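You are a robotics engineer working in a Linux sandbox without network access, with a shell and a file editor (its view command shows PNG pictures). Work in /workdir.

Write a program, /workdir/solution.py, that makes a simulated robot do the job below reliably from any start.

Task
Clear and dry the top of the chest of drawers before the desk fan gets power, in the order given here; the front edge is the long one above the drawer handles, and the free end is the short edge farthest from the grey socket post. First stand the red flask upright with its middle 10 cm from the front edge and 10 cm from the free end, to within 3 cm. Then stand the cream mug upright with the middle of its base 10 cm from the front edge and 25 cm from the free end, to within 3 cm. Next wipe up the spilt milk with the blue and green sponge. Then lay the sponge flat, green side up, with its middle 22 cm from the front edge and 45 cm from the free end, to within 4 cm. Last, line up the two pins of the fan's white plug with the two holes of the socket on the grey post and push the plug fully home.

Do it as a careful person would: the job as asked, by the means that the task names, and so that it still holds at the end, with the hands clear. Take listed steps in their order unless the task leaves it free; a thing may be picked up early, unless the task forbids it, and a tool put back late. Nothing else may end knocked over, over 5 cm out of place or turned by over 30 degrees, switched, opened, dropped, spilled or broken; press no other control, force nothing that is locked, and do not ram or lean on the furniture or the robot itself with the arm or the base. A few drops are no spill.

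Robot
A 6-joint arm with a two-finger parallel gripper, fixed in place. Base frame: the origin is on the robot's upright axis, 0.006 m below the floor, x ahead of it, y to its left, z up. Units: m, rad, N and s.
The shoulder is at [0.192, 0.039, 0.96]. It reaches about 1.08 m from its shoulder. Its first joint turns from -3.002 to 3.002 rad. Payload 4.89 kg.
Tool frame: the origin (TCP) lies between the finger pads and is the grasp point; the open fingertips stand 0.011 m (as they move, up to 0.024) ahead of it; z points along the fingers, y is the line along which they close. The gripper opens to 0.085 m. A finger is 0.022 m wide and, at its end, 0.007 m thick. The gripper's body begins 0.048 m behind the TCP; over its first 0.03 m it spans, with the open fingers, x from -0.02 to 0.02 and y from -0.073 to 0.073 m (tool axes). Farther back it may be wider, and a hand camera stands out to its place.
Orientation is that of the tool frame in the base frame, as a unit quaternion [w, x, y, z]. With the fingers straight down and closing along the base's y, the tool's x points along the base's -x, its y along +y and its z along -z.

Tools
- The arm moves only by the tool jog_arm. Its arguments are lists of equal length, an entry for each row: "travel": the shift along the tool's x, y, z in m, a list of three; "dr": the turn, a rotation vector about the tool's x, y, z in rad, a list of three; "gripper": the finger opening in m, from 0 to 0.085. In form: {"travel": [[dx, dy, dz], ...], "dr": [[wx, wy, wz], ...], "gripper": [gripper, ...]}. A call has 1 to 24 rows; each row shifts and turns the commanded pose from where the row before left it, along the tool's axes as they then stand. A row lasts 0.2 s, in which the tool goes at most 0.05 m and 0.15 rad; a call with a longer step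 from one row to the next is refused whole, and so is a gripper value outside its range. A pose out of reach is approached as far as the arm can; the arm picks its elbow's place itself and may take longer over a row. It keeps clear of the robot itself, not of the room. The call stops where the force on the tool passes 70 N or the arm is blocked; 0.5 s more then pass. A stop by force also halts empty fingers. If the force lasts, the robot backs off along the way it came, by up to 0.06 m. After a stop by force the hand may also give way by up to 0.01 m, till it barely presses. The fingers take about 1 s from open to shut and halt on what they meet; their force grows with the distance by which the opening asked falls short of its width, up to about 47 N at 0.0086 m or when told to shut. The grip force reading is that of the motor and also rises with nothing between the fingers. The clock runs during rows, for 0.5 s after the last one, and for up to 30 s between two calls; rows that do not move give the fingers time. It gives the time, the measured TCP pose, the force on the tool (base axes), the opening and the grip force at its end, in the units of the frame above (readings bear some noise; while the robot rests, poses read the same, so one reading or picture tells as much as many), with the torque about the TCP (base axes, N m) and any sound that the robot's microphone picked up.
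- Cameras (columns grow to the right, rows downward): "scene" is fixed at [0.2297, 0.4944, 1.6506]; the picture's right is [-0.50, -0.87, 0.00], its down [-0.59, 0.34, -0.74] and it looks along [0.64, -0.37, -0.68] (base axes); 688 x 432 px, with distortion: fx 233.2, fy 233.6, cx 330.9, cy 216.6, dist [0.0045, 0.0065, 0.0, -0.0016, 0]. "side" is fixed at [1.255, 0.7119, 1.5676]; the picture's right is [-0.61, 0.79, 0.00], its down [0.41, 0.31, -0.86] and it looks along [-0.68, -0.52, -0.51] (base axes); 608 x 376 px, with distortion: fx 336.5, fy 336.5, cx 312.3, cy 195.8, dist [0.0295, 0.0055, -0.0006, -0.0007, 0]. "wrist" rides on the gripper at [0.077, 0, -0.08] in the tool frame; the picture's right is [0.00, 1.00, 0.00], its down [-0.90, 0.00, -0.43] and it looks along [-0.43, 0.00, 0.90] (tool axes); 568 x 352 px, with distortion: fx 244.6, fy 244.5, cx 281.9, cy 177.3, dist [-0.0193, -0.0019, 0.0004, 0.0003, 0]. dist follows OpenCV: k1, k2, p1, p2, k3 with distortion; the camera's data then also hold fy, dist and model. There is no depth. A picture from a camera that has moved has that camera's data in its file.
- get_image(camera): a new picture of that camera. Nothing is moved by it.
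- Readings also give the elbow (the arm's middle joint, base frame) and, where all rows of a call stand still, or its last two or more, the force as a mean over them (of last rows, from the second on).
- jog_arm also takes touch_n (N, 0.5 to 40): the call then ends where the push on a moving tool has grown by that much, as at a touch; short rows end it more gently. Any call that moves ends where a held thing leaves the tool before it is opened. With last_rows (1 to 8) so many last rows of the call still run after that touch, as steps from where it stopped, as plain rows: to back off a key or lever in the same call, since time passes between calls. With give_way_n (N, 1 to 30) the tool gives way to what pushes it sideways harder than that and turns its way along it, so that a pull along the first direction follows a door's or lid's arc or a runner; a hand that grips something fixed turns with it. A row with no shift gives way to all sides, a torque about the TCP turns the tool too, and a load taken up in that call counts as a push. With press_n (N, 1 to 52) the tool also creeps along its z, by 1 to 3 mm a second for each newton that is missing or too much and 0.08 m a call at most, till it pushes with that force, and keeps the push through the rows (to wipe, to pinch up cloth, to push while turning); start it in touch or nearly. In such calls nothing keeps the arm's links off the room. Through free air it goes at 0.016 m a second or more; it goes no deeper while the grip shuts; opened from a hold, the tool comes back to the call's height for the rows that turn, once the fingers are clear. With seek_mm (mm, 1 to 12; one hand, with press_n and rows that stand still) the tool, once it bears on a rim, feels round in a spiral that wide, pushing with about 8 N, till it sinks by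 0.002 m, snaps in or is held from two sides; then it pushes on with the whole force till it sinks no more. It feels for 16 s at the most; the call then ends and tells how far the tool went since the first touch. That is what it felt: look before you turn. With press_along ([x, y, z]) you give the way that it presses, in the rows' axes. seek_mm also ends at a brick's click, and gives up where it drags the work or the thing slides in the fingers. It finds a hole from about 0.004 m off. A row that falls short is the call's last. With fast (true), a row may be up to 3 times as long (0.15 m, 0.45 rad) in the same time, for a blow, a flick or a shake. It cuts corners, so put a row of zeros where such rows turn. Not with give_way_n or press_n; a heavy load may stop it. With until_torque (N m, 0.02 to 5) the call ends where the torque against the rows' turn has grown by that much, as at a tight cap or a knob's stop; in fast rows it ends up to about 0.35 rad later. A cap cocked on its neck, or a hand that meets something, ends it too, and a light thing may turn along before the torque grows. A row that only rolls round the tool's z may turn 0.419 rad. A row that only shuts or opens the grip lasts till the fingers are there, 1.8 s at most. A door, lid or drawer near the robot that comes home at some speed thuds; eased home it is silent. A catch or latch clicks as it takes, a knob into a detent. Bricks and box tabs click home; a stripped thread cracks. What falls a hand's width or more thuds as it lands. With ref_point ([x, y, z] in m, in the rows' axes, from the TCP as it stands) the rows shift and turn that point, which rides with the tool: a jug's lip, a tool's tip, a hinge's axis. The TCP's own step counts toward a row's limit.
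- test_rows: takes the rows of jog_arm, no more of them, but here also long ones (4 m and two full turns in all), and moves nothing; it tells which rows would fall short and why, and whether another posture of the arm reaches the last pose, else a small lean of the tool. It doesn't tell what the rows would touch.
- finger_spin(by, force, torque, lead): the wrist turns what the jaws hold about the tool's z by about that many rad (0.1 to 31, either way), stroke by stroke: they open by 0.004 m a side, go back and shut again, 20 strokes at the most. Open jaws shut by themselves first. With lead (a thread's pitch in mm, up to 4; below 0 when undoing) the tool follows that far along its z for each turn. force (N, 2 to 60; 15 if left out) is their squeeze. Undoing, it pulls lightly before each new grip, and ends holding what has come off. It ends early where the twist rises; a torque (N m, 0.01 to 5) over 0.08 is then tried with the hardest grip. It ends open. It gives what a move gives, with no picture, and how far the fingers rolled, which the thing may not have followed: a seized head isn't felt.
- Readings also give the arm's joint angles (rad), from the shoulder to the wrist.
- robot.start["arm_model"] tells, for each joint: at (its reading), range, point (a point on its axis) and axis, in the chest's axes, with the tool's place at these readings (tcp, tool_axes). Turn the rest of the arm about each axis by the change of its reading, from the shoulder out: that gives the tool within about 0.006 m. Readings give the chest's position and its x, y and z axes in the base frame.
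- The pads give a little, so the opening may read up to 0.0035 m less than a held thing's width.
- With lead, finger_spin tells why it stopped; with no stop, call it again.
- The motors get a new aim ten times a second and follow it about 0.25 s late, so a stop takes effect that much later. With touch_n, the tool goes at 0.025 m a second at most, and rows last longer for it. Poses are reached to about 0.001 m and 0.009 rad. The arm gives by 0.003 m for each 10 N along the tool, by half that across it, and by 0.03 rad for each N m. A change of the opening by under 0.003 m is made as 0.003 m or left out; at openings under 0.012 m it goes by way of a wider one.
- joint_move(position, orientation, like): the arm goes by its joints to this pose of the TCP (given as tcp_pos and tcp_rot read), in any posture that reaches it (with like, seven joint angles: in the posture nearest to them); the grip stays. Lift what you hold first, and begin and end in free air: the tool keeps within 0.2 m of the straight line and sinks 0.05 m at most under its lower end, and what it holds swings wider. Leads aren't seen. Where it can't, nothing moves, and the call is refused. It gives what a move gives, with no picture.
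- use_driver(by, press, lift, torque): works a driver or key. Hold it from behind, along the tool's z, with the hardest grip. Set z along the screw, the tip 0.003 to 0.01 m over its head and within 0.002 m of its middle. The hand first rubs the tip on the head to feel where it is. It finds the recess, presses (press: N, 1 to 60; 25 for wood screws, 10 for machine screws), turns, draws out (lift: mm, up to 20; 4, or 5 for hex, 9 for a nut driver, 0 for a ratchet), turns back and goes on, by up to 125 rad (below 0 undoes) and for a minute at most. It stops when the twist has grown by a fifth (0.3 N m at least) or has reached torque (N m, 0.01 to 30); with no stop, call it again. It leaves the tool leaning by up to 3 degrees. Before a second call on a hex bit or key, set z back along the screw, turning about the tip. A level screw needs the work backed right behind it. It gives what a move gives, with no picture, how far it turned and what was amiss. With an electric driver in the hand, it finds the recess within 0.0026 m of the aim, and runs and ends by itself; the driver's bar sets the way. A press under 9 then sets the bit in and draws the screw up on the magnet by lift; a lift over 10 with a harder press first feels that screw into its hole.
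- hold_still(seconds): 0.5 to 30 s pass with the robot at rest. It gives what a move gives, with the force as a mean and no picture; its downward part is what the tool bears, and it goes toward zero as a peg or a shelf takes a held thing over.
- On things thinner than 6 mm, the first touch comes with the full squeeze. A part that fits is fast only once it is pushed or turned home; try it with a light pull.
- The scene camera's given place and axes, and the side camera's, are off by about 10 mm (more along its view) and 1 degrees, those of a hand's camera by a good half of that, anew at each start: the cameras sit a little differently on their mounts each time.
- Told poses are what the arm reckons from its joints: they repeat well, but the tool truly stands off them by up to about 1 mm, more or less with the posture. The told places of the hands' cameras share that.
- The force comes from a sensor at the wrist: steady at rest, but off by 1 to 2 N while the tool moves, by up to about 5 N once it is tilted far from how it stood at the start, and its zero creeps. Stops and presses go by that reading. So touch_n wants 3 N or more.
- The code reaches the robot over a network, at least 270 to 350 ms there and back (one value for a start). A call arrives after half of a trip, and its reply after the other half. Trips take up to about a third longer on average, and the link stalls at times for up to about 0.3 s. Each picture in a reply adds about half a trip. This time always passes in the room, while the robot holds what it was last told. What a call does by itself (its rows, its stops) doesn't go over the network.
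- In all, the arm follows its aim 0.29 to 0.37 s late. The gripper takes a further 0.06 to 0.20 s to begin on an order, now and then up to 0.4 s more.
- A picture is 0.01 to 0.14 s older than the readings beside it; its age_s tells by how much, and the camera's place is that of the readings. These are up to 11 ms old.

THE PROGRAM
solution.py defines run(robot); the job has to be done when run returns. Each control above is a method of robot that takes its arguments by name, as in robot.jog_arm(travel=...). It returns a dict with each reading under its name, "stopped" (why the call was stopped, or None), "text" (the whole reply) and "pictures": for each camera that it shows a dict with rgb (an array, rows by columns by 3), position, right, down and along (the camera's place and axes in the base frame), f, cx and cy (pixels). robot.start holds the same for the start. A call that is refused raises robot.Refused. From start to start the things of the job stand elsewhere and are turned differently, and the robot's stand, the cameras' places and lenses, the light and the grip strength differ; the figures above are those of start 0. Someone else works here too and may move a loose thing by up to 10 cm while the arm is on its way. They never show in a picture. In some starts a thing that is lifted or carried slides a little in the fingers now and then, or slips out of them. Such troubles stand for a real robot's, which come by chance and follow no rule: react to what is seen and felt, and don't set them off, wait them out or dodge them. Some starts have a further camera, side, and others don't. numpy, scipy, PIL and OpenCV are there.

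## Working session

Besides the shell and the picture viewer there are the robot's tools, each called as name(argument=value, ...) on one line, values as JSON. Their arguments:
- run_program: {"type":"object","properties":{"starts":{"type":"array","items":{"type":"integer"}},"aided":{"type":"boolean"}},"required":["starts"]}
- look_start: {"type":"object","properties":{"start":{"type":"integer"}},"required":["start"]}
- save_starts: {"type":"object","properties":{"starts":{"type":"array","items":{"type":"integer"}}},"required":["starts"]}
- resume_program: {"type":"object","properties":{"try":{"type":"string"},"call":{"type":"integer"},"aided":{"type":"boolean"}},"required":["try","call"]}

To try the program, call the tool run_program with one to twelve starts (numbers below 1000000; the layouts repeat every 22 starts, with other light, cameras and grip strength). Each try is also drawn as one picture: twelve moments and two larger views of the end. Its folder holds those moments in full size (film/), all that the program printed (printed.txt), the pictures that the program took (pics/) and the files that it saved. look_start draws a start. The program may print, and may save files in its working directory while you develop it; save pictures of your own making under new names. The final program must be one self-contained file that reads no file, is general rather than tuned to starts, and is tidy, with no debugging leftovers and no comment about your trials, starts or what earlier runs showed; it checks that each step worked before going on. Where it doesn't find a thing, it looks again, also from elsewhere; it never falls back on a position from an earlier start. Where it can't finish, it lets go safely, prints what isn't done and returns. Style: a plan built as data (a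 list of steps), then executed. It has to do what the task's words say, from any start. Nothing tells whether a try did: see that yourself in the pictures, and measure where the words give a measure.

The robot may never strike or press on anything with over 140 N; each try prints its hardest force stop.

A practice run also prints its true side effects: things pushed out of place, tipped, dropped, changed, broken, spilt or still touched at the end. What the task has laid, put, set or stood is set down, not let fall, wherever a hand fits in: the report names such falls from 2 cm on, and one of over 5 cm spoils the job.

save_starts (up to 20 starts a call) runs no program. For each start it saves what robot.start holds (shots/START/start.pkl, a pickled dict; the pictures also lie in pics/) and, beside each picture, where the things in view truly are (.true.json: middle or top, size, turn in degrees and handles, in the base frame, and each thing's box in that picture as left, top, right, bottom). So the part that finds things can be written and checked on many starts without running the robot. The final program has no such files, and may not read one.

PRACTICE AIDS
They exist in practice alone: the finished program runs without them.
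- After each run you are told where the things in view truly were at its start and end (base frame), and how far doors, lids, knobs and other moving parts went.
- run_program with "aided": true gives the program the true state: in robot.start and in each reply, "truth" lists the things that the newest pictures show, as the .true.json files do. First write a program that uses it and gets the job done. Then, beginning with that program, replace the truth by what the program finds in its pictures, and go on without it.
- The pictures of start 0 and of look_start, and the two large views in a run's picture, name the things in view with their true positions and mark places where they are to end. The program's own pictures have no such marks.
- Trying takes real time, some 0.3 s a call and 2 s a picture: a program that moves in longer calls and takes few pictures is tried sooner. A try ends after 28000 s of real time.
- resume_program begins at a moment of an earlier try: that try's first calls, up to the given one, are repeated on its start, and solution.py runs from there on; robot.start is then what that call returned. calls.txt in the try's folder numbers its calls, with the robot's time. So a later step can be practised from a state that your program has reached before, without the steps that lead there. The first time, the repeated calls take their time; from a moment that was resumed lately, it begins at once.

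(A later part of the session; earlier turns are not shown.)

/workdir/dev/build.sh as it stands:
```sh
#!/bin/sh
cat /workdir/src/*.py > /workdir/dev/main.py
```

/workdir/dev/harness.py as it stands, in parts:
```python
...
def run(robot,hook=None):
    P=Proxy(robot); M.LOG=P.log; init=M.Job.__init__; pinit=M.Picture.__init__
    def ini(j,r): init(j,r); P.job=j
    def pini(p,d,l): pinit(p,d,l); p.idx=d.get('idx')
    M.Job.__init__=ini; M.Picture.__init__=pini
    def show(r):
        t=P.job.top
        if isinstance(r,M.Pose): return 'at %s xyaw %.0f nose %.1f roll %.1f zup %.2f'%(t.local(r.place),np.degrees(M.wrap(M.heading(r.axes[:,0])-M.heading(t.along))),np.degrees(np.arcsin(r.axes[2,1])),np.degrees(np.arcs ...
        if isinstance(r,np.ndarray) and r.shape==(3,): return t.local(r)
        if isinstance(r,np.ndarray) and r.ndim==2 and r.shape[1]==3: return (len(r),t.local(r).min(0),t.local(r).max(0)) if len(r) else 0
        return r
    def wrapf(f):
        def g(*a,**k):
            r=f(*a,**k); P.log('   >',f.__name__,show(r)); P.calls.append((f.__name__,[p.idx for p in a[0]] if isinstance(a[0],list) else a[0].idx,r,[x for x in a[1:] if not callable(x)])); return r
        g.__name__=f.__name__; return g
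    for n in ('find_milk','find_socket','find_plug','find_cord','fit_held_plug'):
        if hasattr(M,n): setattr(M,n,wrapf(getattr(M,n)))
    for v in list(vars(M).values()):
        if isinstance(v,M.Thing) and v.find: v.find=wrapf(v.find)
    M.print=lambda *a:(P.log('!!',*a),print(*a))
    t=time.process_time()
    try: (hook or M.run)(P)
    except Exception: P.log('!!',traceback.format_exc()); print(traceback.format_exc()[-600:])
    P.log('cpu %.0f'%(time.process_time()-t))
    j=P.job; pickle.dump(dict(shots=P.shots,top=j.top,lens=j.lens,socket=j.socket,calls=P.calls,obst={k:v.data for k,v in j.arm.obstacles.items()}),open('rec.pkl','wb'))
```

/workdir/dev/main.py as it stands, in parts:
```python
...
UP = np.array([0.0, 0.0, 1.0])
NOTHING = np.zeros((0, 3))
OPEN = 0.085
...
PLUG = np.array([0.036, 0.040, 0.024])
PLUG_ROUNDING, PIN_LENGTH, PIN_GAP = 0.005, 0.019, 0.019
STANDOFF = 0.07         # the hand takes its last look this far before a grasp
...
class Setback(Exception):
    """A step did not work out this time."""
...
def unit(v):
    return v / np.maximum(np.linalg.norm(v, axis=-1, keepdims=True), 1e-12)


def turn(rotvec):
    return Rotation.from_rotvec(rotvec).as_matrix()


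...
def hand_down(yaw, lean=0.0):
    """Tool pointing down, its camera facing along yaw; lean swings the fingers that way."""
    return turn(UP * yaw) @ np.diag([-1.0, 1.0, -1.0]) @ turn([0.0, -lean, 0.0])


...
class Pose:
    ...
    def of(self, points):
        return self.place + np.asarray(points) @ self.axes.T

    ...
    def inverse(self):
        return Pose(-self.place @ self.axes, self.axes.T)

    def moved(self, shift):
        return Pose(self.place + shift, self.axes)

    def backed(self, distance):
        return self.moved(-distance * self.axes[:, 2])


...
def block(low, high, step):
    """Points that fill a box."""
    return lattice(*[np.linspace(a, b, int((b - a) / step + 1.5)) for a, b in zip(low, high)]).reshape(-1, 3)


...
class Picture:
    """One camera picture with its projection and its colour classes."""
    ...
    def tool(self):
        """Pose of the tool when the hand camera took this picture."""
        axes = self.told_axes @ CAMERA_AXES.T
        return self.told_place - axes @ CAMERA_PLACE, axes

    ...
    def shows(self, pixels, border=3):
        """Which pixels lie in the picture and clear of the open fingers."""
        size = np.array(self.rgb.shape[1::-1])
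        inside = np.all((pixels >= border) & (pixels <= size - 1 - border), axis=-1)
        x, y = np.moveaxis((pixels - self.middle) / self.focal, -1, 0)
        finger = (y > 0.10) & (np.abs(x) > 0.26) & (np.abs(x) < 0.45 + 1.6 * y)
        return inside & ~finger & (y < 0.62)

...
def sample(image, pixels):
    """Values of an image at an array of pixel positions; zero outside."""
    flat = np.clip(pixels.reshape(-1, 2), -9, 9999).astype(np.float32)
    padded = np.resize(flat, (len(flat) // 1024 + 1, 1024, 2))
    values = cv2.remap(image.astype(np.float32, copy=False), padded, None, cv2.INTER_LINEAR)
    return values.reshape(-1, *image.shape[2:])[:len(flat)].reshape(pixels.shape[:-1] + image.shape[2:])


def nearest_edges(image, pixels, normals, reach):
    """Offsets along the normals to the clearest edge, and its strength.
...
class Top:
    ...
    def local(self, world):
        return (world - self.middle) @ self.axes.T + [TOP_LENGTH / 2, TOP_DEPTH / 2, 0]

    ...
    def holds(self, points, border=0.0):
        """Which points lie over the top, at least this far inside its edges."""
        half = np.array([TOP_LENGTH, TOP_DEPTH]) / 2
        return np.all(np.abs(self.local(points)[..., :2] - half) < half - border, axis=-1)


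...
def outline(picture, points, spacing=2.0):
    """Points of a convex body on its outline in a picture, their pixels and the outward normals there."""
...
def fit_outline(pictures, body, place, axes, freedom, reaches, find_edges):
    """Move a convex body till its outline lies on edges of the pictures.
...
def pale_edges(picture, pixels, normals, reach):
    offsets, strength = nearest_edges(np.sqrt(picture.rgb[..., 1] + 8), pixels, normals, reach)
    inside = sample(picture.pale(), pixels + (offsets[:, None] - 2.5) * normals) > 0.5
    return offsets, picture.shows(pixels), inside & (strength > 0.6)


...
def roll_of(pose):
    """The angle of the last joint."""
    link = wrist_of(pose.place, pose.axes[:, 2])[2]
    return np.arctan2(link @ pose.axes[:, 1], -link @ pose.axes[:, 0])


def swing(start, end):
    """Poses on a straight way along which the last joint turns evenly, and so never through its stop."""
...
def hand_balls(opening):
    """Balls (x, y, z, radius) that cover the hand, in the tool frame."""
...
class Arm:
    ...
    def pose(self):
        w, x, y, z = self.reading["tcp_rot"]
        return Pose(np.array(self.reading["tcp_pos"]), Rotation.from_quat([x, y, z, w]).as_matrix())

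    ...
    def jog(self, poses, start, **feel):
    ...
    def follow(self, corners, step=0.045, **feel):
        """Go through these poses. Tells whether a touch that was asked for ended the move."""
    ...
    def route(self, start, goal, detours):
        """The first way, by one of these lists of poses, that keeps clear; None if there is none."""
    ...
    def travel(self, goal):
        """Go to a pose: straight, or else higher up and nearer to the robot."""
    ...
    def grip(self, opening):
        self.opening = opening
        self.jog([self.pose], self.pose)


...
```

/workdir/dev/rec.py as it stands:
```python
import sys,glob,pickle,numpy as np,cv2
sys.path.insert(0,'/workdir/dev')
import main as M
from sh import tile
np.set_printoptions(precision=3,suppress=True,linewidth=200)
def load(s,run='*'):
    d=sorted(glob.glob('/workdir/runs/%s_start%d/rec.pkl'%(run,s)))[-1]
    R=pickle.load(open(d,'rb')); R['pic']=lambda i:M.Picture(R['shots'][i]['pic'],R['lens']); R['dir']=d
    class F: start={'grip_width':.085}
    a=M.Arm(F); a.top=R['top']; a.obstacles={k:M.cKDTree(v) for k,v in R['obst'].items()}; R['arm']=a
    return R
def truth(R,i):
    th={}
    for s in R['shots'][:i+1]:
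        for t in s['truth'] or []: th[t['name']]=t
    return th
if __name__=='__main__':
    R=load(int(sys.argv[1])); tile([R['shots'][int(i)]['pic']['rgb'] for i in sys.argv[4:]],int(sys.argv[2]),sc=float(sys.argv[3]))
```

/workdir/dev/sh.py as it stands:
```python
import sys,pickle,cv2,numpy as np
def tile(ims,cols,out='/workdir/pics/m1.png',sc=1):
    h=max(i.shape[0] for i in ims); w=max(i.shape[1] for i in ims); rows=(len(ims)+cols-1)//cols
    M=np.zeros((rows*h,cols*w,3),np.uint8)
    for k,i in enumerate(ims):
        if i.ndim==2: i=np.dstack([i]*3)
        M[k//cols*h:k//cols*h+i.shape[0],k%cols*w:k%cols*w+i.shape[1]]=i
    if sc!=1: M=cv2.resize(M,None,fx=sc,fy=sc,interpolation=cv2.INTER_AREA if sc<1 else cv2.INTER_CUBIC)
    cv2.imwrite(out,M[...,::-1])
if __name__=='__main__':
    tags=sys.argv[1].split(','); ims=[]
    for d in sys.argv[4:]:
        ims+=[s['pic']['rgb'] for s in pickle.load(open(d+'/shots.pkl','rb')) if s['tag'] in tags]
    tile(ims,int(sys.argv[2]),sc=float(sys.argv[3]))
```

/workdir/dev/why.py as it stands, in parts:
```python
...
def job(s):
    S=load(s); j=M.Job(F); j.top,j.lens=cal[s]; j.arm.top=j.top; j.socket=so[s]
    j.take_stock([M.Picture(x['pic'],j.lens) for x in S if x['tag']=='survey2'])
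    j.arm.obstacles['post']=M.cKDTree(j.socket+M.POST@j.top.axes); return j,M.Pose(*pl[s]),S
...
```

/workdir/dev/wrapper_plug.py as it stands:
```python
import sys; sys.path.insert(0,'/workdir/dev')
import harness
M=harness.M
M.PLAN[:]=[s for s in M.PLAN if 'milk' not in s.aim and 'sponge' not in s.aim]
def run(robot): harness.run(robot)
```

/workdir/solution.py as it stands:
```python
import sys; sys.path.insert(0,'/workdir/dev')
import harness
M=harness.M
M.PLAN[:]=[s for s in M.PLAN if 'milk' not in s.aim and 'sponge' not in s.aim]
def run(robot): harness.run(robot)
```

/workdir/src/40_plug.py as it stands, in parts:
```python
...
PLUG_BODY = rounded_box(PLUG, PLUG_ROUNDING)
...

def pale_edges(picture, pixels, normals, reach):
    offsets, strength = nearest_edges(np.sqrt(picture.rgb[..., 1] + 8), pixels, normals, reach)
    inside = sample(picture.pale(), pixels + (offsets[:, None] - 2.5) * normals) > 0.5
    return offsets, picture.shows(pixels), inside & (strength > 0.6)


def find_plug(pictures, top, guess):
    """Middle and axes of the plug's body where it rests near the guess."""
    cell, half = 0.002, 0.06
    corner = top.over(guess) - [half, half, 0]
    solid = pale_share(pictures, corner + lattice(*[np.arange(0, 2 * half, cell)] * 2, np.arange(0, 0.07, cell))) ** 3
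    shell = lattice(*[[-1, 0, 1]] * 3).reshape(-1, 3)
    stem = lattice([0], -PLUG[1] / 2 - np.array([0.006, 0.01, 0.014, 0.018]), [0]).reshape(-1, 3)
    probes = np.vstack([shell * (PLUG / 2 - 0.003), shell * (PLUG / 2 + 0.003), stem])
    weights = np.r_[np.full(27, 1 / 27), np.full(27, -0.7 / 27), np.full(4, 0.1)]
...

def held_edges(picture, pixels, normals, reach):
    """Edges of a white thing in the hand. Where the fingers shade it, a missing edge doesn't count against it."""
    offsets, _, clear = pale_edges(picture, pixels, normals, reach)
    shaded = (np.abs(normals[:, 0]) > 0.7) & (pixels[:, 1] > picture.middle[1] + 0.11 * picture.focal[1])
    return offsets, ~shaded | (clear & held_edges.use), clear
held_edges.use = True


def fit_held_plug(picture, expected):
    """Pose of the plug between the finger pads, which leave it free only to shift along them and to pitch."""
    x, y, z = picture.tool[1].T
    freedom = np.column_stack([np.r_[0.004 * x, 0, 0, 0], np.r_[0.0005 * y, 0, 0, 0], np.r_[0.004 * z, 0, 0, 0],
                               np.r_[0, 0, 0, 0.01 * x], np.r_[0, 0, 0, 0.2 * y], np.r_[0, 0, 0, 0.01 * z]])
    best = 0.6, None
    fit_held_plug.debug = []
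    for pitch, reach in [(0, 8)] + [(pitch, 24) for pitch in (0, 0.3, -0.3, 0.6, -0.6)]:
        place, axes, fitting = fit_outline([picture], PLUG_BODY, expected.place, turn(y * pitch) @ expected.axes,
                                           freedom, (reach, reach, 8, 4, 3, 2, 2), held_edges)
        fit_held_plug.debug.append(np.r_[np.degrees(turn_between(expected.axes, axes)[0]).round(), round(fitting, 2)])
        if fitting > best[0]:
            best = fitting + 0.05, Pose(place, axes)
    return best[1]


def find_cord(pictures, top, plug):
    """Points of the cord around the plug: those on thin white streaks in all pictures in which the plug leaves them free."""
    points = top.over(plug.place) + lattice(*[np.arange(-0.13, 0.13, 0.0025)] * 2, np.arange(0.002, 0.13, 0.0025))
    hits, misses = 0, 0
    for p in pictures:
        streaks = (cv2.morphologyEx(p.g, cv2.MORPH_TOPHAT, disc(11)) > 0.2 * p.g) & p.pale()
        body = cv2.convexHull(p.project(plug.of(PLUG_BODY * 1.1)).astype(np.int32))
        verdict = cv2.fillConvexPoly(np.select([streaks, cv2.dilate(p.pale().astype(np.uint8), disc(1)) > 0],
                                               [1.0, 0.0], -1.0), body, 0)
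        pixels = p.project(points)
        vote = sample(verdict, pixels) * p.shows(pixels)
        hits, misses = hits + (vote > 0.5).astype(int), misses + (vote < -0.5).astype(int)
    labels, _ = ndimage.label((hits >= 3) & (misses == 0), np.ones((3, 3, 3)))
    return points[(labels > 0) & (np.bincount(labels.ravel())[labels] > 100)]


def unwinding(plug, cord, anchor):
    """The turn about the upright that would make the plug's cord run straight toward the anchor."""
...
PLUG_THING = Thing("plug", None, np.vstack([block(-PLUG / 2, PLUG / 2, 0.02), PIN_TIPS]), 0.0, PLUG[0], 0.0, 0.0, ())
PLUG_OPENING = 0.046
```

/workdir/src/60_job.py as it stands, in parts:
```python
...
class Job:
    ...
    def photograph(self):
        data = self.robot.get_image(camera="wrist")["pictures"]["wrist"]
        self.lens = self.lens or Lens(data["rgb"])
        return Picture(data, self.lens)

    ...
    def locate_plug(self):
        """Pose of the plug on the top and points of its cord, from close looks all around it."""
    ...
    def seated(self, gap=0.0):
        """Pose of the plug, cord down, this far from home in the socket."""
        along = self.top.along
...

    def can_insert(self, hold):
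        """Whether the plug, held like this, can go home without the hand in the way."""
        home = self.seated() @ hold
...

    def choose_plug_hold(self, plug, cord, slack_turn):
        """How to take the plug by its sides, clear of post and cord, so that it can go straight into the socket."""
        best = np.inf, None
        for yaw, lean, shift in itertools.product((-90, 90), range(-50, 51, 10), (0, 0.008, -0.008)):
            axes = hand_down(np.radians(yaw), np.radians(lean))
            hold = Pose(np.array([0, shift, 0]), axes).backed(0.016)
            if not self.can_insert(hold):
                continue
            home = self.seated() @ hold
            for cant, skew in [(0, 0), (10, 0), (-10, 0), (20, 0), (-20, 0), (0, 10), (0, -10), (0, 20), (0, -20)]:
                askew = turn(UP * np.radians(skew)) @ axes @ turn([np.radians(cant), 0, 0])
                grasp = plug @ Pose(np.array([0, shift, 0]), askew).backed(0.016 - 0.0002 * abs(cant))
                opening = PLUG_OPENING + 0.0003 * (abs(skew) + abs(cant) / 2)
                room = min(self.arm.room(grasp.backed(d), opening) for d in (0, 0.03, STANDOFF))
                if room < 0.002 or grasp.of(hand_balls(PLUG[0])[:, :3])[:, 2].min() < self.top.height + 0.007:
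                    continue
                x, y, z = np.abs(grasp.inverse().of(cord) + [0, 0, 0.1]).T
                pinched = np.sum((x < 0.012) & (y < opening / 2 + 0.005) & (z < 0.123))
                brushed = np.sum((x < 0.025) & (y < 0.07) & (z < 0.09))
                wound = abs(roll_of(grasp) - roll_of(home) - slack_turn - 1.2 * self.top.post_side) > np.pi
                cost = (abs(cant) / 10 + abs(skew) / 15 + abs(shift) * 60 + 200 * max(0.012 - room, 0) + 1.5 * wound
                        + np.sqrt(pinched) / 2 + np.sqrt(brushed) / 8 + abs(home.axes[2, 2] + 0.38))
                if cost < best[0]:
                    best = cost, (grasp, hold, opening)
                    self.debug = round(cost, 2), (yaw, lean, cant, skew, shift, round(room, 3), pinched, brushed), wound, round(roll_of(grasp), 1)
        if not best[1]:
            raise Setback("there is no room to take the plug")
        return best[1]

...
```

```bash
cd /workdir && python3 - <<'E'
p='src/40_plug.py'; s=open(p).read()
a=s.index('def held_edges('); b=s.index('def find_cord(')
s=s[:a]+'''def held_edges(picture, pixels, normals, reach):
    """Edges of the plug in the shut hand, leaving out its sides, which the pads shade."""
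    offsets, strength = nearest_edges(np.sqrt(picture.rgb + 8), pixels, normals, reach)
    return offsets, np.abs(normals[:, 0]) < 0.8, strength > 0.3


def refind_plug(picture, expected):
    """Pose of the plug, which may have shifted a little or tipped over its pins, from one close picture."""
    best = 0.6, None
    refind_plug.debug = []
    for pitch, reach in [(0, 6)] + [(pitch, 16) for pitch in (0, 0.3, -0.3, 0.6, -0.6)]:
        place, axes, fitting = fit_outline([picture], PLUG_BODY, expected.place, expected.axes @ turn([pitch, 0, 0]),
                                           np.diag(np.repeat([0.001, 0.03], 3)), (reach, reach, 6, 4, 3, 2, 2), pale_edges)
        refind_plug.debug.append(round(fitting, 2))
        if fitting > best[0]:
            best = fitting + 0.03, Pose(place, axes)
    return best[1]


def fit_held_plug(picture, expected):
    """Pose of the plug between the pads, as far as a slide across the line of sight has changed it."""
    across = unit(np.cross(expected.place - picture.place, expected.axes[:, 0]))
    place, axes, fitting = fit_outline([picture], PLUG_BODY, expected.place, expected.axes,
                                       np.r_[0.004 * across, 0, 0, 0][:, None], (8, 4, 3), held_edges)
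    fit_held_plug.debug = round(fitting, 2), round((place - expected.place) @ across * 1000, 1)
    return Pose(place, axes) if fitting > 0.3 else None


def squared(hold):
    """How the hand sits on the plug once the pads have centred it and turned it square to them."""
    closing = hold.axes[:, 1]
    squaring = turn(np.cross(closing, [np.sign(closing[0]), 0, 0]))
    return Pose(squaring @ hold.place * [0, 1, 1], squaring @ hold.axes)


'''+s[b:]
open(p,'w').write(s)

p='src/60_job.py'; s=open(p).read()
a=s.index('    def choose_plug_hold(')
s=s[:a]+'''    def choose_plug_grasp(self, plug, cord):
        """Pose and opening to take the plug by its sides, clear of post and cord; if possible, ready to go in."""
        clutter = self.arm.obstacles["clutter"]
        slack_turn = unwinding(plug, cord, clutter.data[clutter.query(plug.place)[1]])
        best = np.inf, None
        for yaw, lean, shift in itertools.product((-90, 90), range(-60, 61, 10), (0, 0.008, -0.008)):
            axes = hand_down(np.radians(yaw), np.radians(lean))
            hold = Pose(np.array([0, shift, 0]), axes).backed(0.016)
            home = self.seated() @ hold
            fitness = abs(shift) * 60 + (abs(home.axes[2, 2] + 0.38) if self.can_insert(hold) else 2 + abs(lean) / 80)
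            for cant, skew in itertools.product((0, 8, -8, 16, -16, 24, -24), (0, 10, -10, 20, -20)):
                cost = fitness + (np.hypot(cant, skew / 1.5) / 12) ** 1.5
                if cost > best[0]:
                    continue
                askew = turn(UP * np.radians(skew)) @ axes @ turn([np.radians(cant), 0, 0])
                grasp = plug @ Pose(np.array([0, shift, 0]), askew).backed(0.016 - 0.0002 * abs(cant))
                opening = PLUG_OPENING + 0.0003 * (abs(skew) + abs(cant) / 2)
                room = min(self.arm.room(grasp.backed(d), opening) for d in (0, 0.03, STANDOFF))
                if room < 0.002 or grasp.of(hand_balls(PLUG[0])[:, :3])[:, 2].min() < self.top.height + 0.007:
                    continue
                x, y, z = np.abs(grasp.inverse().of(cord) + [0, 0, 0.1]).T
                pinched = np.sum((x < 0.012) & (y < opening / 2 + 0.005) & (z < 0.123))
                brushed = np.sum((x < 0.025) & (y < 0.07) & (z < 0.09))
                wound = abs(roll_of(grasp) - roll_of(home) - slack_turn - 1.2 * self.top.post_side) > np.pi
                cost += 150 * max(0.012 - room, 0) + 1.5 * wound + np.sqrt(pinched) / 2 + np.sqrt(brushed) / 8
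                if cost < best[0]:
                    best = cost, (grasp, opening)
                    self.debug = round(cost, 2), round(np.degrees(slack_turn)), yaw, lean, cant, skew, shift, round(room, 3), pinched, brushed, 'wound' * int(wound), 'q6', round(roll_of(grasp), 1), 'regrip' * (not self.can_insert(hold))
        if not best[1]:
            raise Setback("there is no room to take the plug")
        return best[1]

    def reach_for_plug(self):
        """Bring the open fingers to the sides of the plug, and give the plug's pose."""
        arm = self.arm
        plug, cord = self.locate_plug()
        grasp, opening = self.choose_plug_grasp(plug, cord)
        LOG('hold', *self.debug, np.round(find_plug.debug, 2))
        arm.obstacles["cord"] = cKDTree(np.vstack([cord, plug.of(PLUG_THING.shape)]))
        arm.grip(opening)
        arm.travel(grasp.backed(STANDOFF))
        del arm.obstacles["cord"]
        seen = refind_plug(self.photograph(), plug)
        LOG(*refind_plug.debug)
        if not seen or np.linalg.norm(seen.place - plug.place) > 0.008:
            raise Setback("the plug has moved")
        arm.follow([grasp.backed(0.04)], 0.01)
        if arm.follow([grasp], touch_n=6):
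            raise Setback("the fingers met something on their way to the plug")
        return plug

    def change_grip(self, plug):
        """Shift the held plug to where there is room, and turn the loosened fingers around it. Gives its new pose."""
        arm, start = self.arm, self.arm.pose
        side = np.sign(self.hold.axes[0, 1])
        better = plug @ Pose(np.zeros(3), hand_down(-side * np.pi / 2, side * 0.35)).backed(0.016)
        for shift in sorted(block([-0.12, -0.12, 0], [0.12, 0.12, 0], 0.01), key=np.linalg.norm):
            poses = swing(start.moved(shift), better.moved(shift))
            if self.top.holds(plug.place + shift, 0.025) and all(arm.room(pose, PLUG_OPENING) > 0.008 for pose in poses):
                break
        else:
            raise Setback("there is no room to change the grip on the plug")
        LOG('shift', shift @ self.top.axes.T)
        arm.follow([start.moved(UP * 0.005), start.moved(shift + UP * 0.005), start.moved(shift)], 0.008)
        arm.grip(max(PLUG_OPENING, arm.width + 0.004))
        self.held = None
        arm.follow(poses)
        return plug.moved(shift)

    def take_plug(self):
        """Grip the plug squarely, and so that it can go into the socket."""
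        arm, plug = self.arm, self.reach_for_plug()
        for _ in range(3):
            plug = refind_plug(self.photograph(), plug)
            LOG(*refind_plug.debug)
            if not plug:
                raise Setback("the plug is not between the fingers")
            self.plug_near, self.plug_way = plug.place, [arm.pose]
            self.held, self.hold = PLUG_THING, squared(plug.inverse() @ arm.pose)
            square = abs(plug.axes[:, 0] @ arm.pose.axes[:, 1]) > 0.97
            LOG('square', np.degrees(np.arccos(abs(plug.axes[:, 0] @ arm.pose.axes[:, 1]))), self.can_insert(self.hold), self.hold.place, self.hold.axes[:, 2])
            arm.grip(0.0)
            if square and abs(arm.width - PLUG[0]) < 0.0015 and self.can_insert(self.hold):
                return
            plug = self.change_grip(plug)
        raise Setback("the plug can't be taken so that it fits the socket")

    def check_plug_hold(self):
        plug = fit_held_plug(self.photograph(), self.arm.pose @ self.hold.inverse())
        LOG(*fit_held_plug.debug)
        if not plug or abs(self.arm.width - PLUG[0]) > 0.002:
            raise Setback("the plug has slipped in the fingers")
        self.hold = plug.inverse() @ self.arm.pose

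    def bring_plug(self, goal):
        """Take the plug to a pose of the tool, low over the top and without far detours that would stretch the cord."""
        arm = self.arm
        start = arm.pose.backed(0.01).moved(UP * 0.008)
        straight = swing(start, goal)
        shifts = sorted(block([-0.12, -0.03, -0.03], [0.03, 0.06, 0.06], 0.03) @ self.top.axes, key=np.linalg.norm)
        turns = straight[len(straight) // 2].axes, start.axes, goal.axes
        detours = [[Pose((start.place + goal.place) / 2 + shift, axes)] for shift in shifts for axes in turns]
        detours += [[start.moved(shift), goal.moved(shift)] for shift in shifts if shift[2] >= 0]
        arm.load = self.hold.inverse().of(PLUG_THING.shape)
        poses = arm.route(start, goal, [[]] + detours)
        if not poses:
            raise Setback("there is no free way for the plug")
        poses.insert(0, start)
        for first in range(0, len(poses), 4):
            arm.follow(poses[first:first + 4], 0.02)
            self.plug_way += poses[first:first + 4]
            self.photograph()

    def push_home(self):
        """Feel for the holes and push. Tells whether the plug has snapped in."""
        arm = self.arm
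        arm.follow([self.seated(PIN_LENGTH + 0.006) @ self.hold], 0.01)
        self.check_plug_hold()
        arm.follow([self.seated(PIN_LENGTH + 0.004) @ self.hold], 0.01)
        LOG('home', self.top.local((self.seated() @ self.hold).place))
        arm.follow([self.seated(PIN_LENGTH - 0.008) @ self.hold], 0.002, touch_n=4)
        way = (self.top.along @ arm.pose.axes).tolist()
        for feel in ({"press_n": 45, "seek_mm": 5}, {"press_n": 52}):
            arm.jog([arm.pose] * 12, arm.pose, press_along=way, **feel)
            if "snap" in arm.reading["text"]:
                return True
        return False

    def plug_in(self):
        arm = self.arm
        self.take_plug()
        self.bring_plug(self.seated(PIN_LENGTH + 0.025) @ self.hold)
        self.check_plug_hold()
        LOG('SNAP', self.push_home())
        self.held, arm.load = None, NOTHING
        arm.grip(0.06)
        arm.follow([arm.pose.backed(STANDOFF)], 0.015)
        arm.grip(OPEN)
        self.photograph()


'''
open(p,'w').write(s)
p='dev/harness.py'; s=open(p).read(); s=s.replace("'fit_held_plug')","'fit_held_plug','refind_plug')"); open(p,'w').write(s)
E
sh dev/build.sh; cd dev; cat > t_pg.py <<'E'
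from why import *
for s in range(22):
    j,P,S=job(s); c=M.find_cord([M.Picture(x['pic'],j.lens) for x in S if x['tag']=='plug'],j.top,P); t=time.time()
    try: j.choose_plug_grasp(P,c); (j.debug[0]>.1) and print(s,*j.debug,'t%.1f'%(time.time()-t))
    except M.Setback as e: print(s,e)
E
python3 t_pg.py; cat > t_x.py <<'E'
from rec import *
for s in (1,2,3,10,11,12,14):
  R=load(s)
  for c in R['calls']:
    if c[0]=='find_plug':
      for i in (c[1][-1]+1,c[1][-1]+2):
        if i>=len(R['shots']): continue
        p=R['pic'](i); t=truth(R,i)['desk fan plug']; P=M.refind_plug(p,c[2])
        e=lambda P:(((P.of([0,0,-.0095])-t['centre'])@p.tool[1]*1000).round(1),(np.degrees(np.arccos(P.axes[2,2]))-t['tilt']).round(1))
        print(s,i,*e(c[2]),'->',*(e(P) if P else [None]),*M.refind_plug.debug)
E
python3 t_x.py
```

```text
1 4.2 277 90 0 0 0 -0.008 0.027 0 3 wound q6 0.4 regrip t3.5
2 1.25 -79 90 -10 0 0 -0.008 0.008 0 0  q6 0.6  t2.4
3 1.55 -104 90 -40 -8 -10 0.008 0.018 0 0  q6 0.1  t1.5
4 0.26 107 -90 40 0 0 0 0.025 0 0  q6 0.4  t1.4
6 1.08 161 -90 10 -8 0 0 0.036 0 7  q6 1.9  t1.2
7 1.68 -64 90 -10 -8 -20 0 0.012 0 0  q6 1.2  t2.4
8 2.64 229 -90 10 8 0 -0.008 0.038 8 0  q6 2.9  t1.5
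9 1.8 -97 90 -40 0 0 0 0.015 0 152  q6 0.1  t1.5
10 5.99 25 90 -60 -16 -20 0 0.006 0 0  q6 2.5 regrip t3.8
12 2.31 229 -90 10 0 0 -0.008 0.042 0 1 wound q6 -2.9  t1.2
13 3.2 210 -90 10 -8 10 -0.008 0.006 0 39  q6 2.9  t1.7
14 2.6 -38 90 10 0 0 -0.008 0.014 0 0  q6 1.0 regrip t2.0
15 1.75 -7 -90 10 16 0 0 0.013 0 0  q6 -1.6  t1.4
16 1.15 -98 90 -50 0 -10 0 0.022 0 8  q6 0.3  t1.0
19 5.67 205 -90 10 -16 20 0.008 0.007 15 0  q6 1.6  t4.0
1 28 [ 1.1 -1.  -1. ] 0.5 -> [ 0.5 -1.3 -1.2] 0.9 0.84 0.72 0.81 0.8 0.76 0.83
1 29 [-0.2  1.  -0.4] 2.5 -> [-0.1 -0.7  0.3] 2.7 0.74 0.74 0.71 0.72 0.61 0.7
1 41 [ 0.5 -7.9  4. ] -51.4 -> None 0.4 0.42 0.46 0.37 0.44 0.35
2 28 [-1.1  0.7  0.1] 1.1 -> [-1.4  0.5  1.6] -0.2 0.94 0.94 0.94 0.84 0.74 0.46
2 29 [-1.1  0.7  0.1] 1.1 -> [-1.6  0.8  1.7] 1.0 0.63 0.63 0.59 0.64 0.5 0.36
3 28 [ 0.4 -0.5 -0.8] 0.4 -> [-0.6 -0.2  0.9] 2.2 0.96 0.96 0.96 0.89 0.94 0.69
3 29 [ 0.4 -0.5 -0.8] 0.4 -> [-1.7  0.5  1.6] -0.1 0.62 0.62 0.63 0.61 0.29 0.43
10 29 [-0.  -0.3 -1.1] 1.7 -> [-0.4 -0.8  0.2] 1.0 0.94 0.94 0.92 0.64 0.79 0.53
10 30 [-0.1 -1.5 -1.7] 0.7 -> [-0.1 -1.6  0.6] 1.4 0.71 0.71 0.72 0.69 0.51 0.58
10 40 [ 0.9 -0.6 -0.5] 0.1 -> [ 1.2 -0.2 -1.1] -0.9 0.94 0.94 0.93 0.79 0.94 0.73
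10 41 [ 0.9 -0.6 -0.5] 0.1 -> None 0.57 0.57 0.56 0.55 0.26 0.31
11 37 [ 0.4 -0.5  0.7] -0.5 -> [ 0.6 -0.4  0.8] -0.3 0.95 0.95 0.94 0.85 0.94 0.85
11 38 [ 0.4 -0.5  0.7] -0.5 -> [ 0.  -0.3  1.7] -1.0 0.88 0.88 0.88 0.88 0.5 0.45
12 28 [-0.3  0.4 -0.9] -0.3 -> [-0.2  0.3 -1. ] -1.2 0.81 0.83 0.81 0.83 0.72 0.8
12 29 [-0.6 -1.8 -3.9] -30.3 -> None 0.59 0.56 0.54 0.48 0.58 0.38
14 28 [-0.5 -0.4 -1.2] 0.9 -> [-0.9 -0.3  0.3] 0.8 0.78 0.78 0.78 0.71 0.72 0.52
```

```bash
cd /workdir/dev; cat > t_x.py <<'E'
from rec import *
ims=[]
for s,i in ((3,29),(10,41),(12,29),(1,29)):
    R=load(s); c=[c for c in R['calls'] if c[0]=='find_plug' and c[1][-1]<i][-1]
    p=R['pic'](i); o=np.array([212,160]); Z=3; im=cv2.resize(p.rgb.clip(0,255).astype(np.uint8)[160:300,212:352],None,fx=Z,fy=Z,interpolation=cv2.INTER_CUBIC)
    Q=c[2]
    if s==12: Q=M.Pose(Q.place,Q.axes@M.turn([-.55,0,0])); Q=Q.moved(truth(R,i)['desk fan plug']['centre']-Q.of([0,0,-.0095]))
    _,px,n=M.outline(p,Q.of(M.PLUG_BODY),4); off,sh,cl=M.pale_edges(p,px,n,4)
    for q,f,nn,a,b in zip(px,off,n,sh,cl):
        cv2.circle(im,tuple((((q+.5)-o)*Z-.5).round().astype(int).tolist()),1,(255,0,255),-1)
        cv2.circle(im,tuple((((q+f*nn+.5)-o)*Z-.5).round().astype(int).tolist()),2,(0,0,255) if not a else (0,255,0) if b else (255,255,0),-1)
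    ims.append(im)
tile(ims,4)
E
python3 t_x.py
```

```text
(no output)
```

View /workdir/pics/m1.png

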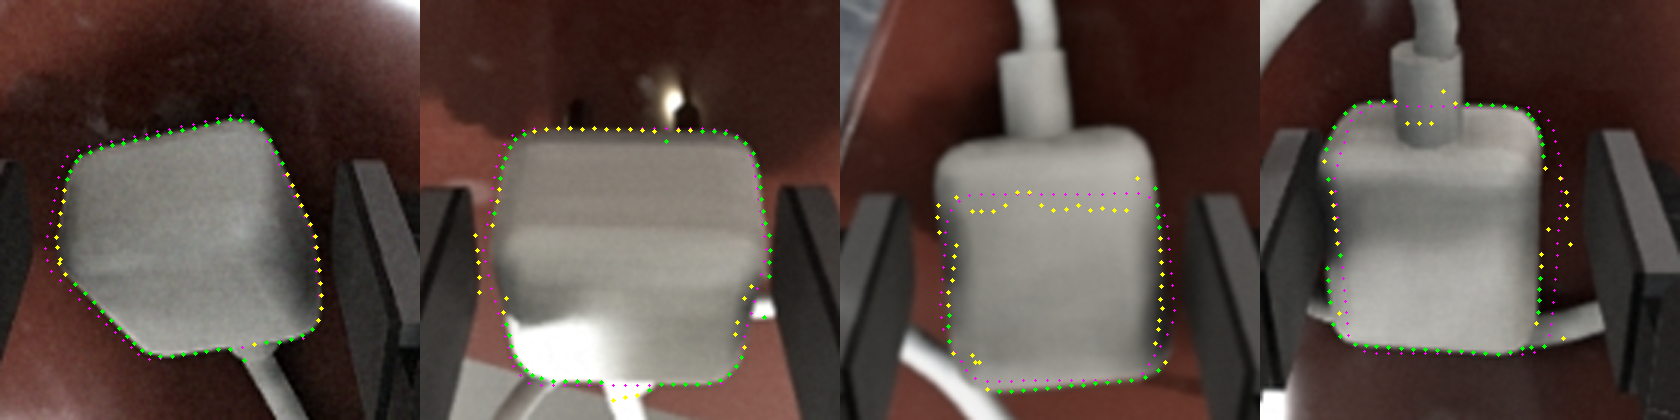

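```bash
cd /workdir && python3 - <<'E'
p='src/40_plug.py'; s=open(p).read()
a=s.index('def pale_edges('); b=s.index('def find_plug(')
s=s[:a]+'''def pale_edges(picture, pixels, normals, reach):
    """Edges from something white, even in the shade, to something darker or redder."""
    greyness = np.minimum(picture.g / picture.r, 1)
    offsets, strength = nearest_edges(np.sqrt(picture.rgb[..., 1] + 8) + pale_edges.k * greyness, pixels, normals, reach)
    inside = sample((greyness > 0.8) & (picture.g > 45), pixels + (offsets[:, None] - 2.5) * normals) > 0.5
    return offsets, picture.shows(pixels), inside & (strength > 0.6)
pale_edges.k = 10


'''+s[b:]
open(p,'w').write(s)
E
sh dev/build.sh; cd dev; cat > t_refind.py <<'E'
from rec import *
for s in map(int,sys.argv[1:]):
  R=load(s)
  for c in R['calls']:
    if c[0]=='find_plug':
      P0=M.find_plug([R['pic'](i) for i in c[1]],*c[3])
      for i in (c[1][-1]+1,c[1][-1]+2):
        if i>=len(R['shots']): continue
        p=R['pic'](i); t=truth(R,i)['desk fan plug']; P=M.refind_plug(p,P0)
        e=lambda P:(((P.of([0,0,-.0095])-t['centre'])@p.tool[1]*1000).round(1),(np.degrees(np.arccos(P.axes[2,2]))-t['tilt']).round(1))
        print(s,i,*e(P0),'->',*(e(P) if P else [None]),*M.refind_plug.debug)
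E
python3 t_refind.py 1 2 3 10 11 12 14
```

```text
1 28 [ 1. -1. -1.] -0.2 -> [ 0.9 -1.2 -2.3] 0.2 0.81 0.68 0.75 0.79 0.66 0.82
1 29 [-0.3  1.  -0.4] 1.8 -> [-0.6 -0.7  0.5] 0.1 0.8 0.83 0.77 0.8 0.69 0.79
1 41 [ 0.3 -8.2  3.7] -52.4 -> None 0.43 0.46 0.47 0.39 0.43 0.32
2 28 [-1.1  0.7  0. ] 0.7 -> [-1.1  0.5  1.1] -0.1 0.94 0.94 0.94 0.94 0.77 0.51
2 29 [-1.1  0.7  0. ] 0.7 -> [-1.4  0.9  1.5] 1.0 0.89 0.89 0.89 0.89 0.86 0.32
3 28 [ 0.4 -0.5 -0.9] 0.2 -> [-0.4 -0.1  0.3] 1.7 0.96 0.96 0.96 0.88 0.94 0.69
3 29 [ 0.4 -0.5 -0.9] 0.2 -> [-1.5  0.5  1.3] -0.0 0.96 0.96 0.96 0.95 0.35 0.38
10 29 [-0.  -0.3 -1.2] 1.5 -> [-0.2 -0.8 -0.3] 0.6 0.94 0.94 0.92 0.65 0.79 0.53
10 30 [-0.1 -1.6 -1.8] 0.5 -> [ 0.1 -1.6  0.4] 1.0 0.9 0.9 0.92 0.9 0.65 0.61
10 40 [ 0.9 -0.6 -0.6] 0.1 -> [ 1.5 -0.2 -1.6] -0.6 0.93 0.93 0.93 0.79 0.91 0.72
10 41 [ 0.9 -0.6 -0.6] 0.1 -> [0.2 0.2 0.4] -0.4 0.84 0.84 0.84 0.85 0.53 0.43
11 37 [ 0.4 -0.4  0.6] -0.4 -> [ 0.8 -0.4  0.3] -0.7 0.94 0.94 0.93 0.83 0.92 0.85
11 38 [ 0.4 -0.4  0.6] -0.4 -> [ 0.1 -0.3  1.6] -0.7 0.92 0.92 0.92 0.91 0.53 0.5
12 28 [-0.3  0.4 -1.1] -0.4 -> [ 0.6  0.4 -2.4] -1.3 0.89 0.88 0.86 0.89 0.75 0.84
12 29 [-0.6 -1.8 -4.1] -30.4 -> [-0.2 -1.3  2.3] -12.0 0.7 0.7 0.75 0.67 0.76 0.56
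14 28 [-0.5 -0.4 -1.2] 0.5 -> [-0.9 -0.3  0. ] 0.4 0.94 0.94 0.94 0.85 0.87 0.59
```

```bash
cd /workdir && sed -i 's/pale_edges.k \* greyness/10 * greyness/; /^pale_edges.k/d' src/40_plug.py && sh dev/build.sh && cat > dev/ps.py <<'E'
"""plug summary"""
from rec import *
import re
for s in map(int,sys.argv[1:]):
    R=load(s); L=open(R['dir'].replace('rec.pkl','log.txt')).read().split('\n'); print('==',s)
    F=[np.array(re.search(r' F \[([^]]*)\]',l).group(1).split(),float) for l in L if 'bring_plug t' in l]
    for l in L:
        if re.match('hold|square|shift|SNAP|!!|home',l): print(' ',re.sub(' +',' ',l)[:110])
        elif 'push_home t' in l and '{' in l: print('   ',re.sub(' +',' ',re.sub(r' M \[[^]]*\]|plug_in/push_home|q6.*}|; the commanded.*|the tool went since the first |the force on the tool changed by as much as was asked','',l))[:170])
    E=[]
    for c in R['calls']:
        if c[0]=='fit_held_plug' and c[2] and R['shots'][c[1]]['truth']:
            t=truth(R,c[1])['desk fan plug']; P=c[2]; E=[((P.of([0,0,-.0095])-t['centre'])@P.axes*1000).round(1),(np.degrees(np.arccos(P.axes[2,2]))-t['tilt']).round(1)]
    if F: print('  maxF %.1f'%np.linalg.norm(F,axis=1).max(),'err',*E)
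E
cp dev/wrapper_plug.py solution.py
```

```text
(no output)
```

run_program(starts=[1,12,2,14,9,19], aided=true)

```text
start 1: the program ran to its end; ended at 218 s after 93 calls; force stops 0; side effects: sponge was laid on the spill, not wiped over it; picture: runs/016_start1/film.png
truly, at the start (base frame, m): vacuum flask middle [0.628, 0.11, 1.04], turned -61.0 degrees; chest top top [0.619, -0.129, 0.914], turned -95.0 degrees; mug middle [0.607, -0.178, 0.961], turned 175.0 degrees; sponge middle [0.629, -0.02, 0.93]; desk fan plug middle [0.423, -0.431, 0.934], turned -178.0 degrees; socket middle [0.419, -0.577, 1.044], turned 175.0 degrees; desk fan vanes middle [0.71, -0.388, 1.179], turned to -0.0 degrees (shut 0.0, open 180.0)
truly, at the end (base frame, m): vacuum flask middle [0.507, 0.221, 1.04], turned -61.0 degrees; chest top top [0.619, -0.129, 0.914], turned -95.0 degrees; mug middle [0.479, 0.065, 0.961], turned -155.0 degrees; sponge middle [0.629, -0.02, 0.93]; desk fan plug middle [0.408, -0.395, 0.93], turned 177.0 degrees; socket middle [0.419, -0.577, 1.044], turned 175.0 degrees; desk fan cord middle [0.449, -0.408, 0.938]; desk fan middle [0.67, -0.399, 1.113], turned 105.0 degrees; desk fan speed dial middle [0.738, -0.38, 0.961], turned to 0.0 degrees (shut 0.0, open 120.0); desk fan vanes middle [0.71, -0.388, 1.179], turned to -0.0 degrees (shut 0.0, open 180.0); top chest drawer middle [0.544, -0.123, 0.776], slid to -0.0 (shut 0.0, open 0.381)
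truly, parts that move: desk fan vanes turns from 0 (shut) to 180 (open) degrees: -0 at the start, -0 to -0 on the way, -0 at the end; spray bottle trigger turns from 0 (shut) to 20 (open) degrees: -0 at the start, -0 to -0 on the way, -0 at the end; desk fan speed dial turns from 0 (shut) to 120 (open) degrees: 0 at the start, 0 to 0 on the way, 0 at the end; top chest drawer slides from 0 (shut) to 381 (open) mm: -0 at the start, -0 to -0 on the way, -0 at the end; second chest drawer slides from 0 (shut) to 381 (open) mm: 0 at the start, 0 to 0 on the way, 0 at the end
Setback in trying to plug in the fan: the plug is not between the fingers
Not done: plug in the fan

start 12: the program ran to its end; ended at 230 s after 102 calls; force stops 0; side effects: sponge was laid on the spill, not wiped over it; picture: runs/016_start12/film.png
truly, at the start (base frame, m): vacuum flask middle [0.576, 0.046, 1.039], turned -82.0 degrees; chest top top [0.639, -0.081, 0.912], turned -91.0 degrees; mug middle [0.612, -0.08, 0.96], turned 179.0 degrees; sponge middle [0.759, -0.009, 0.929]; desk fan plug middle [0.438, -0.312, 0.934], turned -157.0 degrees; socket middle [0.468, -0.54, 1.042], turned 179.0 degrees; flask cup middle [0.577, 0.046, 1.144], turned -82.0 degrees; desk fan cord middle [0.47, -0.324, 0.941]; desk fan vanes middle [0.746, -0.333, 1.177], turned to -0.0 degrees (shut 0.0, open 180.0); desk fan middle [0.707, -0.347, 1.112], turned 109.0 degrees
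truly, at the end (base frame, m): vacuum flask middle [0.511, 0.259, 1.039], turned -52.0 degrees; chest top top [0.639, -0.081, 0.912], turned -91.0 degrees; mug middle [0.489, 0.104, 0.96], turned -151.0 degrees; sponge middle [0.759, -0.009, 0.929]; desk fan plug middle [0.468, -0.521, 1.042], turned 178.0 degrees; socket middle [0.468, -0.54, 1.042], turned 179.0 degrees; desk fan cord middle [0.511, -0.49, 0.992]; desk fan middle [0.701, -0.386, 1.112], turned 137.0 degrees; desk fan vanes middle [0.73, -0.355, 1.177], turned to 2.2 degrees (shut 0.0, open 180.0); desk fan speed dial middle [0.749, -0.334, 0.96], turned to 0.0 degrees (shut 0.0, open 120.0)
truly, parts that move: desk fan vanes turns from 0 (shut) to 180 (open) degrees: -0 at the start, -0 to 2.2 on the way, 2.2 at the end; spray bottle trigger turns from 0 (shut) to 20 (open) degrees: -0 at the start, -0 to -0 on the way, -0 at the end; desk fan speed dial turns from 0 (shut) to 120 (open) degrees: 0 at the start, 0 to 0 on the way, 0 at the end; top chest drawer slides from 0 (shut) to 381 (open) mm: -0 at the start, -0 to -0 on the way, -0 at the end; second chest drawer slides from 0 (shut) to 381 (open) mm: 0 at the start, 0 to 0 on the way, 0 at the end
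All done.

start 2: the program ran to its end; ended at 244 s after 108 calls; force stops 0; side effects: sponge was laid on the spill, not wiped over it; picture: runs/016_start2/film.png
truly, at the start (base frame, m): vacuum flask middle [0.583, 0.057, 1.052], turned 69.0 degrees; chest top top [0.706, 0.016, 0.925], turned -84.0 degrees; mug middle [0.55, -0.166, 0.973], turned -174.0 degrees; sponge middle [0.89, 0.032, 0.941]; desk fan plug middle [0.595, -0.349, 0.947], turned -179.0 degrees; socket middle [0.595, -0.462, 1.055], turned -174.0 degrees; desk fan cord middle [0.636, -0.297, 0.969]; flask cup middle [0.583, 0.057, 1.157], turned 69.0 degrees
truly, at the end (base frame, m): vacuum flask middle [0.533, 0.341, 1.052], turned 99.0 degrees; chest top top [0.706, 0.016, 0.925], turned -84.0 degrees; mug middle [0.532, 0.181, 0.973], turned -144.0 degrees; sponge middle [0.89, 0.032, 0.941]; desk fan plug middle [0.594, -0.448, 1.055], turned -175.0 degrees; socket middle [0.595, -0.462, 1.055], turned -174.0 degrees; desk fan cord middle [0.638, -0.343, 0.979]; desk fan middle [0.807, -0.239, 1.125], turned 116.0 degrees; desk fan vanes middle [0.845, -0.221, 1.19], turned to -0.0 degrees (shut 0.0, open 180.0); desk fan speed dial middle [0.87, -0.208, 0.972], turned to 0.0 degrees (shut 0.0, open 120.0)
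truly, parts that move: desk fan vanes turns from 0 (shut) to 180 (open) degrees: -0 at the start, -0 to -0 on the way, -0 at the end; spray bottle trigger turns from 0 (shut) to 20 (open) degrees: -0 at the start, -0 to -0 on the way, -0 at the end; desk fan speed dial turns from 0 (shut) to 120 (open) degrees: 0 at the start, 0 to 0 on the way, 0 at the end; top chest drawer slides from 0 (shut) to 381 (open) mm: -0 at the start, -0 to -0 on the way, -0 at the end; second chest drawer slides from 0 (shut) to 381 (open) mm: 0 at the start, 0 to 0 on the way, 0 at the end
All done.

start 14: the program ran to its end; ended at 232 s after 100 calls; force stops 0; side effects: sponge was laid on the spill, not wiped over it; picture: runs/016_start14/film.png
truly, at the start (base frame, m): vacuum flask middle [0.493, -0.025, 1.038], turned -116.0 degrees; chest top top [0.686, -0.087, 0.912], turned -90.0 degrees; mug middle [0.499, -0.275, 0.959], turned 180.0 degrees; sponge middle [0.667, 0.044, 0.928]; desk fan plug middle [0.501, -0.491, 0.933], turned 158.0 degrees; socket middle [0.523, -0.549, 1.042], turned 180.0 degrees; flask cup middle [0.493, -0.025, 1.144], turned -116.0 degrees; desk fan vanes middle [0.798, -0.337, 1.177], turned to -0.0 degrees (shut 0.0, open 180.0); desk fan cord middle [0.58, -0.414, 0.953]
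truly, at the end (base frame, m): vacuum flask middle [0.548, 0.256, 1.038], turned -86.0 degrees; chest top top [0.686, -0.087, 0.912], turned -90.0 degrees; mug middle [0.534, 0.094, 0.959], turned -144.0 degrees; sponge middle [0.667, 0.044, 0.928]; desk fan plug middle [0.501, -0.491, 0.933], turned 158.0 degrees; socket middle [0.523, -0.549, 1.042], turned 180.0 degrees; desk fan cord middle [0.58, -0.414, 0.953]; desk fan middle [0.759, -0.352, 1.111], turned 110.0 degrees; desk fan speed dial middle [0.825, -0.328, 0.959], turned to 0.0 degrees (shut 0.0, open 120.0); desk fan vanes middle [0.798, -0.337, 1.177], turned to -0.0 degrees (shut 0.0, open 180.0)
truly, parts that move: desk fan vanes turns from 0 (shut) to 180 (open) degrees: -0 at the start, -0 to -0 on the way, -0 at the end; spray bottle trigger turns from 0 (shut) to 20 (open) degrees: -0 at the start, -0 to -0 on the way, -0 at the end; desk fan speed dial turns from 0 (shut) to 120 (open) degrees: 0 at the start, 0 to 0 on the way, 0 at the end; top chest drawer slides from 0 (shut) to 381 (open) mm: -0 at the start, -0 to -0 on the way, -0 at the end; second chest drawer slides from 0 (shut) to 381 (open) mm: 0 at the start, 0 to 0 on the way, 0 at the end
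Setback in trying to stand the mug at its spot: the mug has slipped in the fingers
Setback in trying to plug in the fan: the plug is not between the fingers
Not done: plug in the fan

start 9: the program ran to its end; ended at 240 s after 106 calls; force stops 0; side effects: sponge was laid on the spill, not wiped over it; picture: runs/016_start9/film.png
truly, at the start (base frame, m): vacuum flask middle [0.584, 0.326, 1.043], turned -179.0 degrees; chest top top [0.692, 0.066, 0.917], turned -84.0 degrees; mug middle [0.526, -0.119, 0.964], turned -174.0 degrees; sponge middle [0.742, 0.109, 0.933]; desk fan plug middle [0.583, -0.293, 0.935], turned -138.0 degrees; socket middle [0.583, -0.413, 1.047], turned -174.0 degrees; flask cup middle [0.584, 0.326, 1.149], turned -179.0 degrees
truly, at the end (base frame, m): vacuum flask middle [0.514, 0.391, 1.043], turned -179.0 degrees; chest top top [0.692, 0.066, 0.917], turned -84.0 degrees; mug middle [0.519, 0.231, 0.964], turned -150.0 degrees; sponge middle [0.742, 0.109, 0.933]; desk fan plug middle [0.581, -0.393, 1.047], turned -174.0 degrees; socket middle [0.583, -0.413, 1.047], turned -174.0 degrees; desk fan cord middle [0.619, -0.288, 0.974]; desk fan middle [0.794, -0.189, 1.116], turned 116.0 degrees; desk fan vanes middle [0.832, -0.171, 1.182], turned to -0.0 degrees (shut 0.0, open 180.0)
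truly, parts that move: desk fan vanes turns from 0 (shut) to 180 (open) degrees: -0 at the start, -0 to -0 on the way, -0 at the end; spray bottle trigger turns from 0 (shut) to 20 (open) degrees: -0 at the start, -0 to -0 on the way, -0 at the end; desk fan speed dial turns from 0 (shut) to 120 (open) degrees: 0 at the start, 0 to 0 on the way, 0 at the end; top chest drawer slides from 0 (shut) to 381 (open) mm: -0 at the start, -0 to -0 on the way, -0 at the end; second chest drawer slides from 0 (shut) to 381 (open) mm: 0 at the start, 0 to 0 on the way, 0 at the end
All done.

start 19: the program ran to its end; ended at 7 s after 6 calls; force stops 0; side effects: sponge was laid on the spill, not wiped over it; picture: runs/016_start19/film.png
truly, at the start (base frame, m): vacuum flask middle [0.516, 0.079, 1.053], turned 56.0 degrees; chest top top [0.655, -0.149, 0.927], turned -97.0 degrees; mug middle [0.475, -0.312, 0.974], turned 173.0 degrees; sponge middle [0.783, -0.11, 0.943]; desk fan plug middle [0.47, -0.506, 0.948], turned -83.0 degrees; socket middle [0.44, -0.59, 1.057], turned 173.0 degrees
truly, at the end (base frame, m): vacuum flask middle [0.516, 0.079, 1.053], turned 56.0 degrees; chest top top [0.655, -0.149, 0.927], turned -97.0 degrees; mug middle [0.475, -0.312, 0.974], turned 173.0 degrees; sponge middle [0.783, -0.11, 0.943]; desk fan plug middle [0.47, -0.506, 0.948], turned -83.0 degrees; socket middle [0.44, -0.59, 1.057], turned 173.0 degrees
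Setback in trying to find the top of the chest: the arm fell short of its aim
Setback in trying to find the top of the chest: the arm fell short of its aim
Setback in trying to find the top of the chest: the arm fell short of its aim
Not done: find the top of the chest; find the socket post; stand the flask at its spot; stand the mug at its spot; plug in the fan
```

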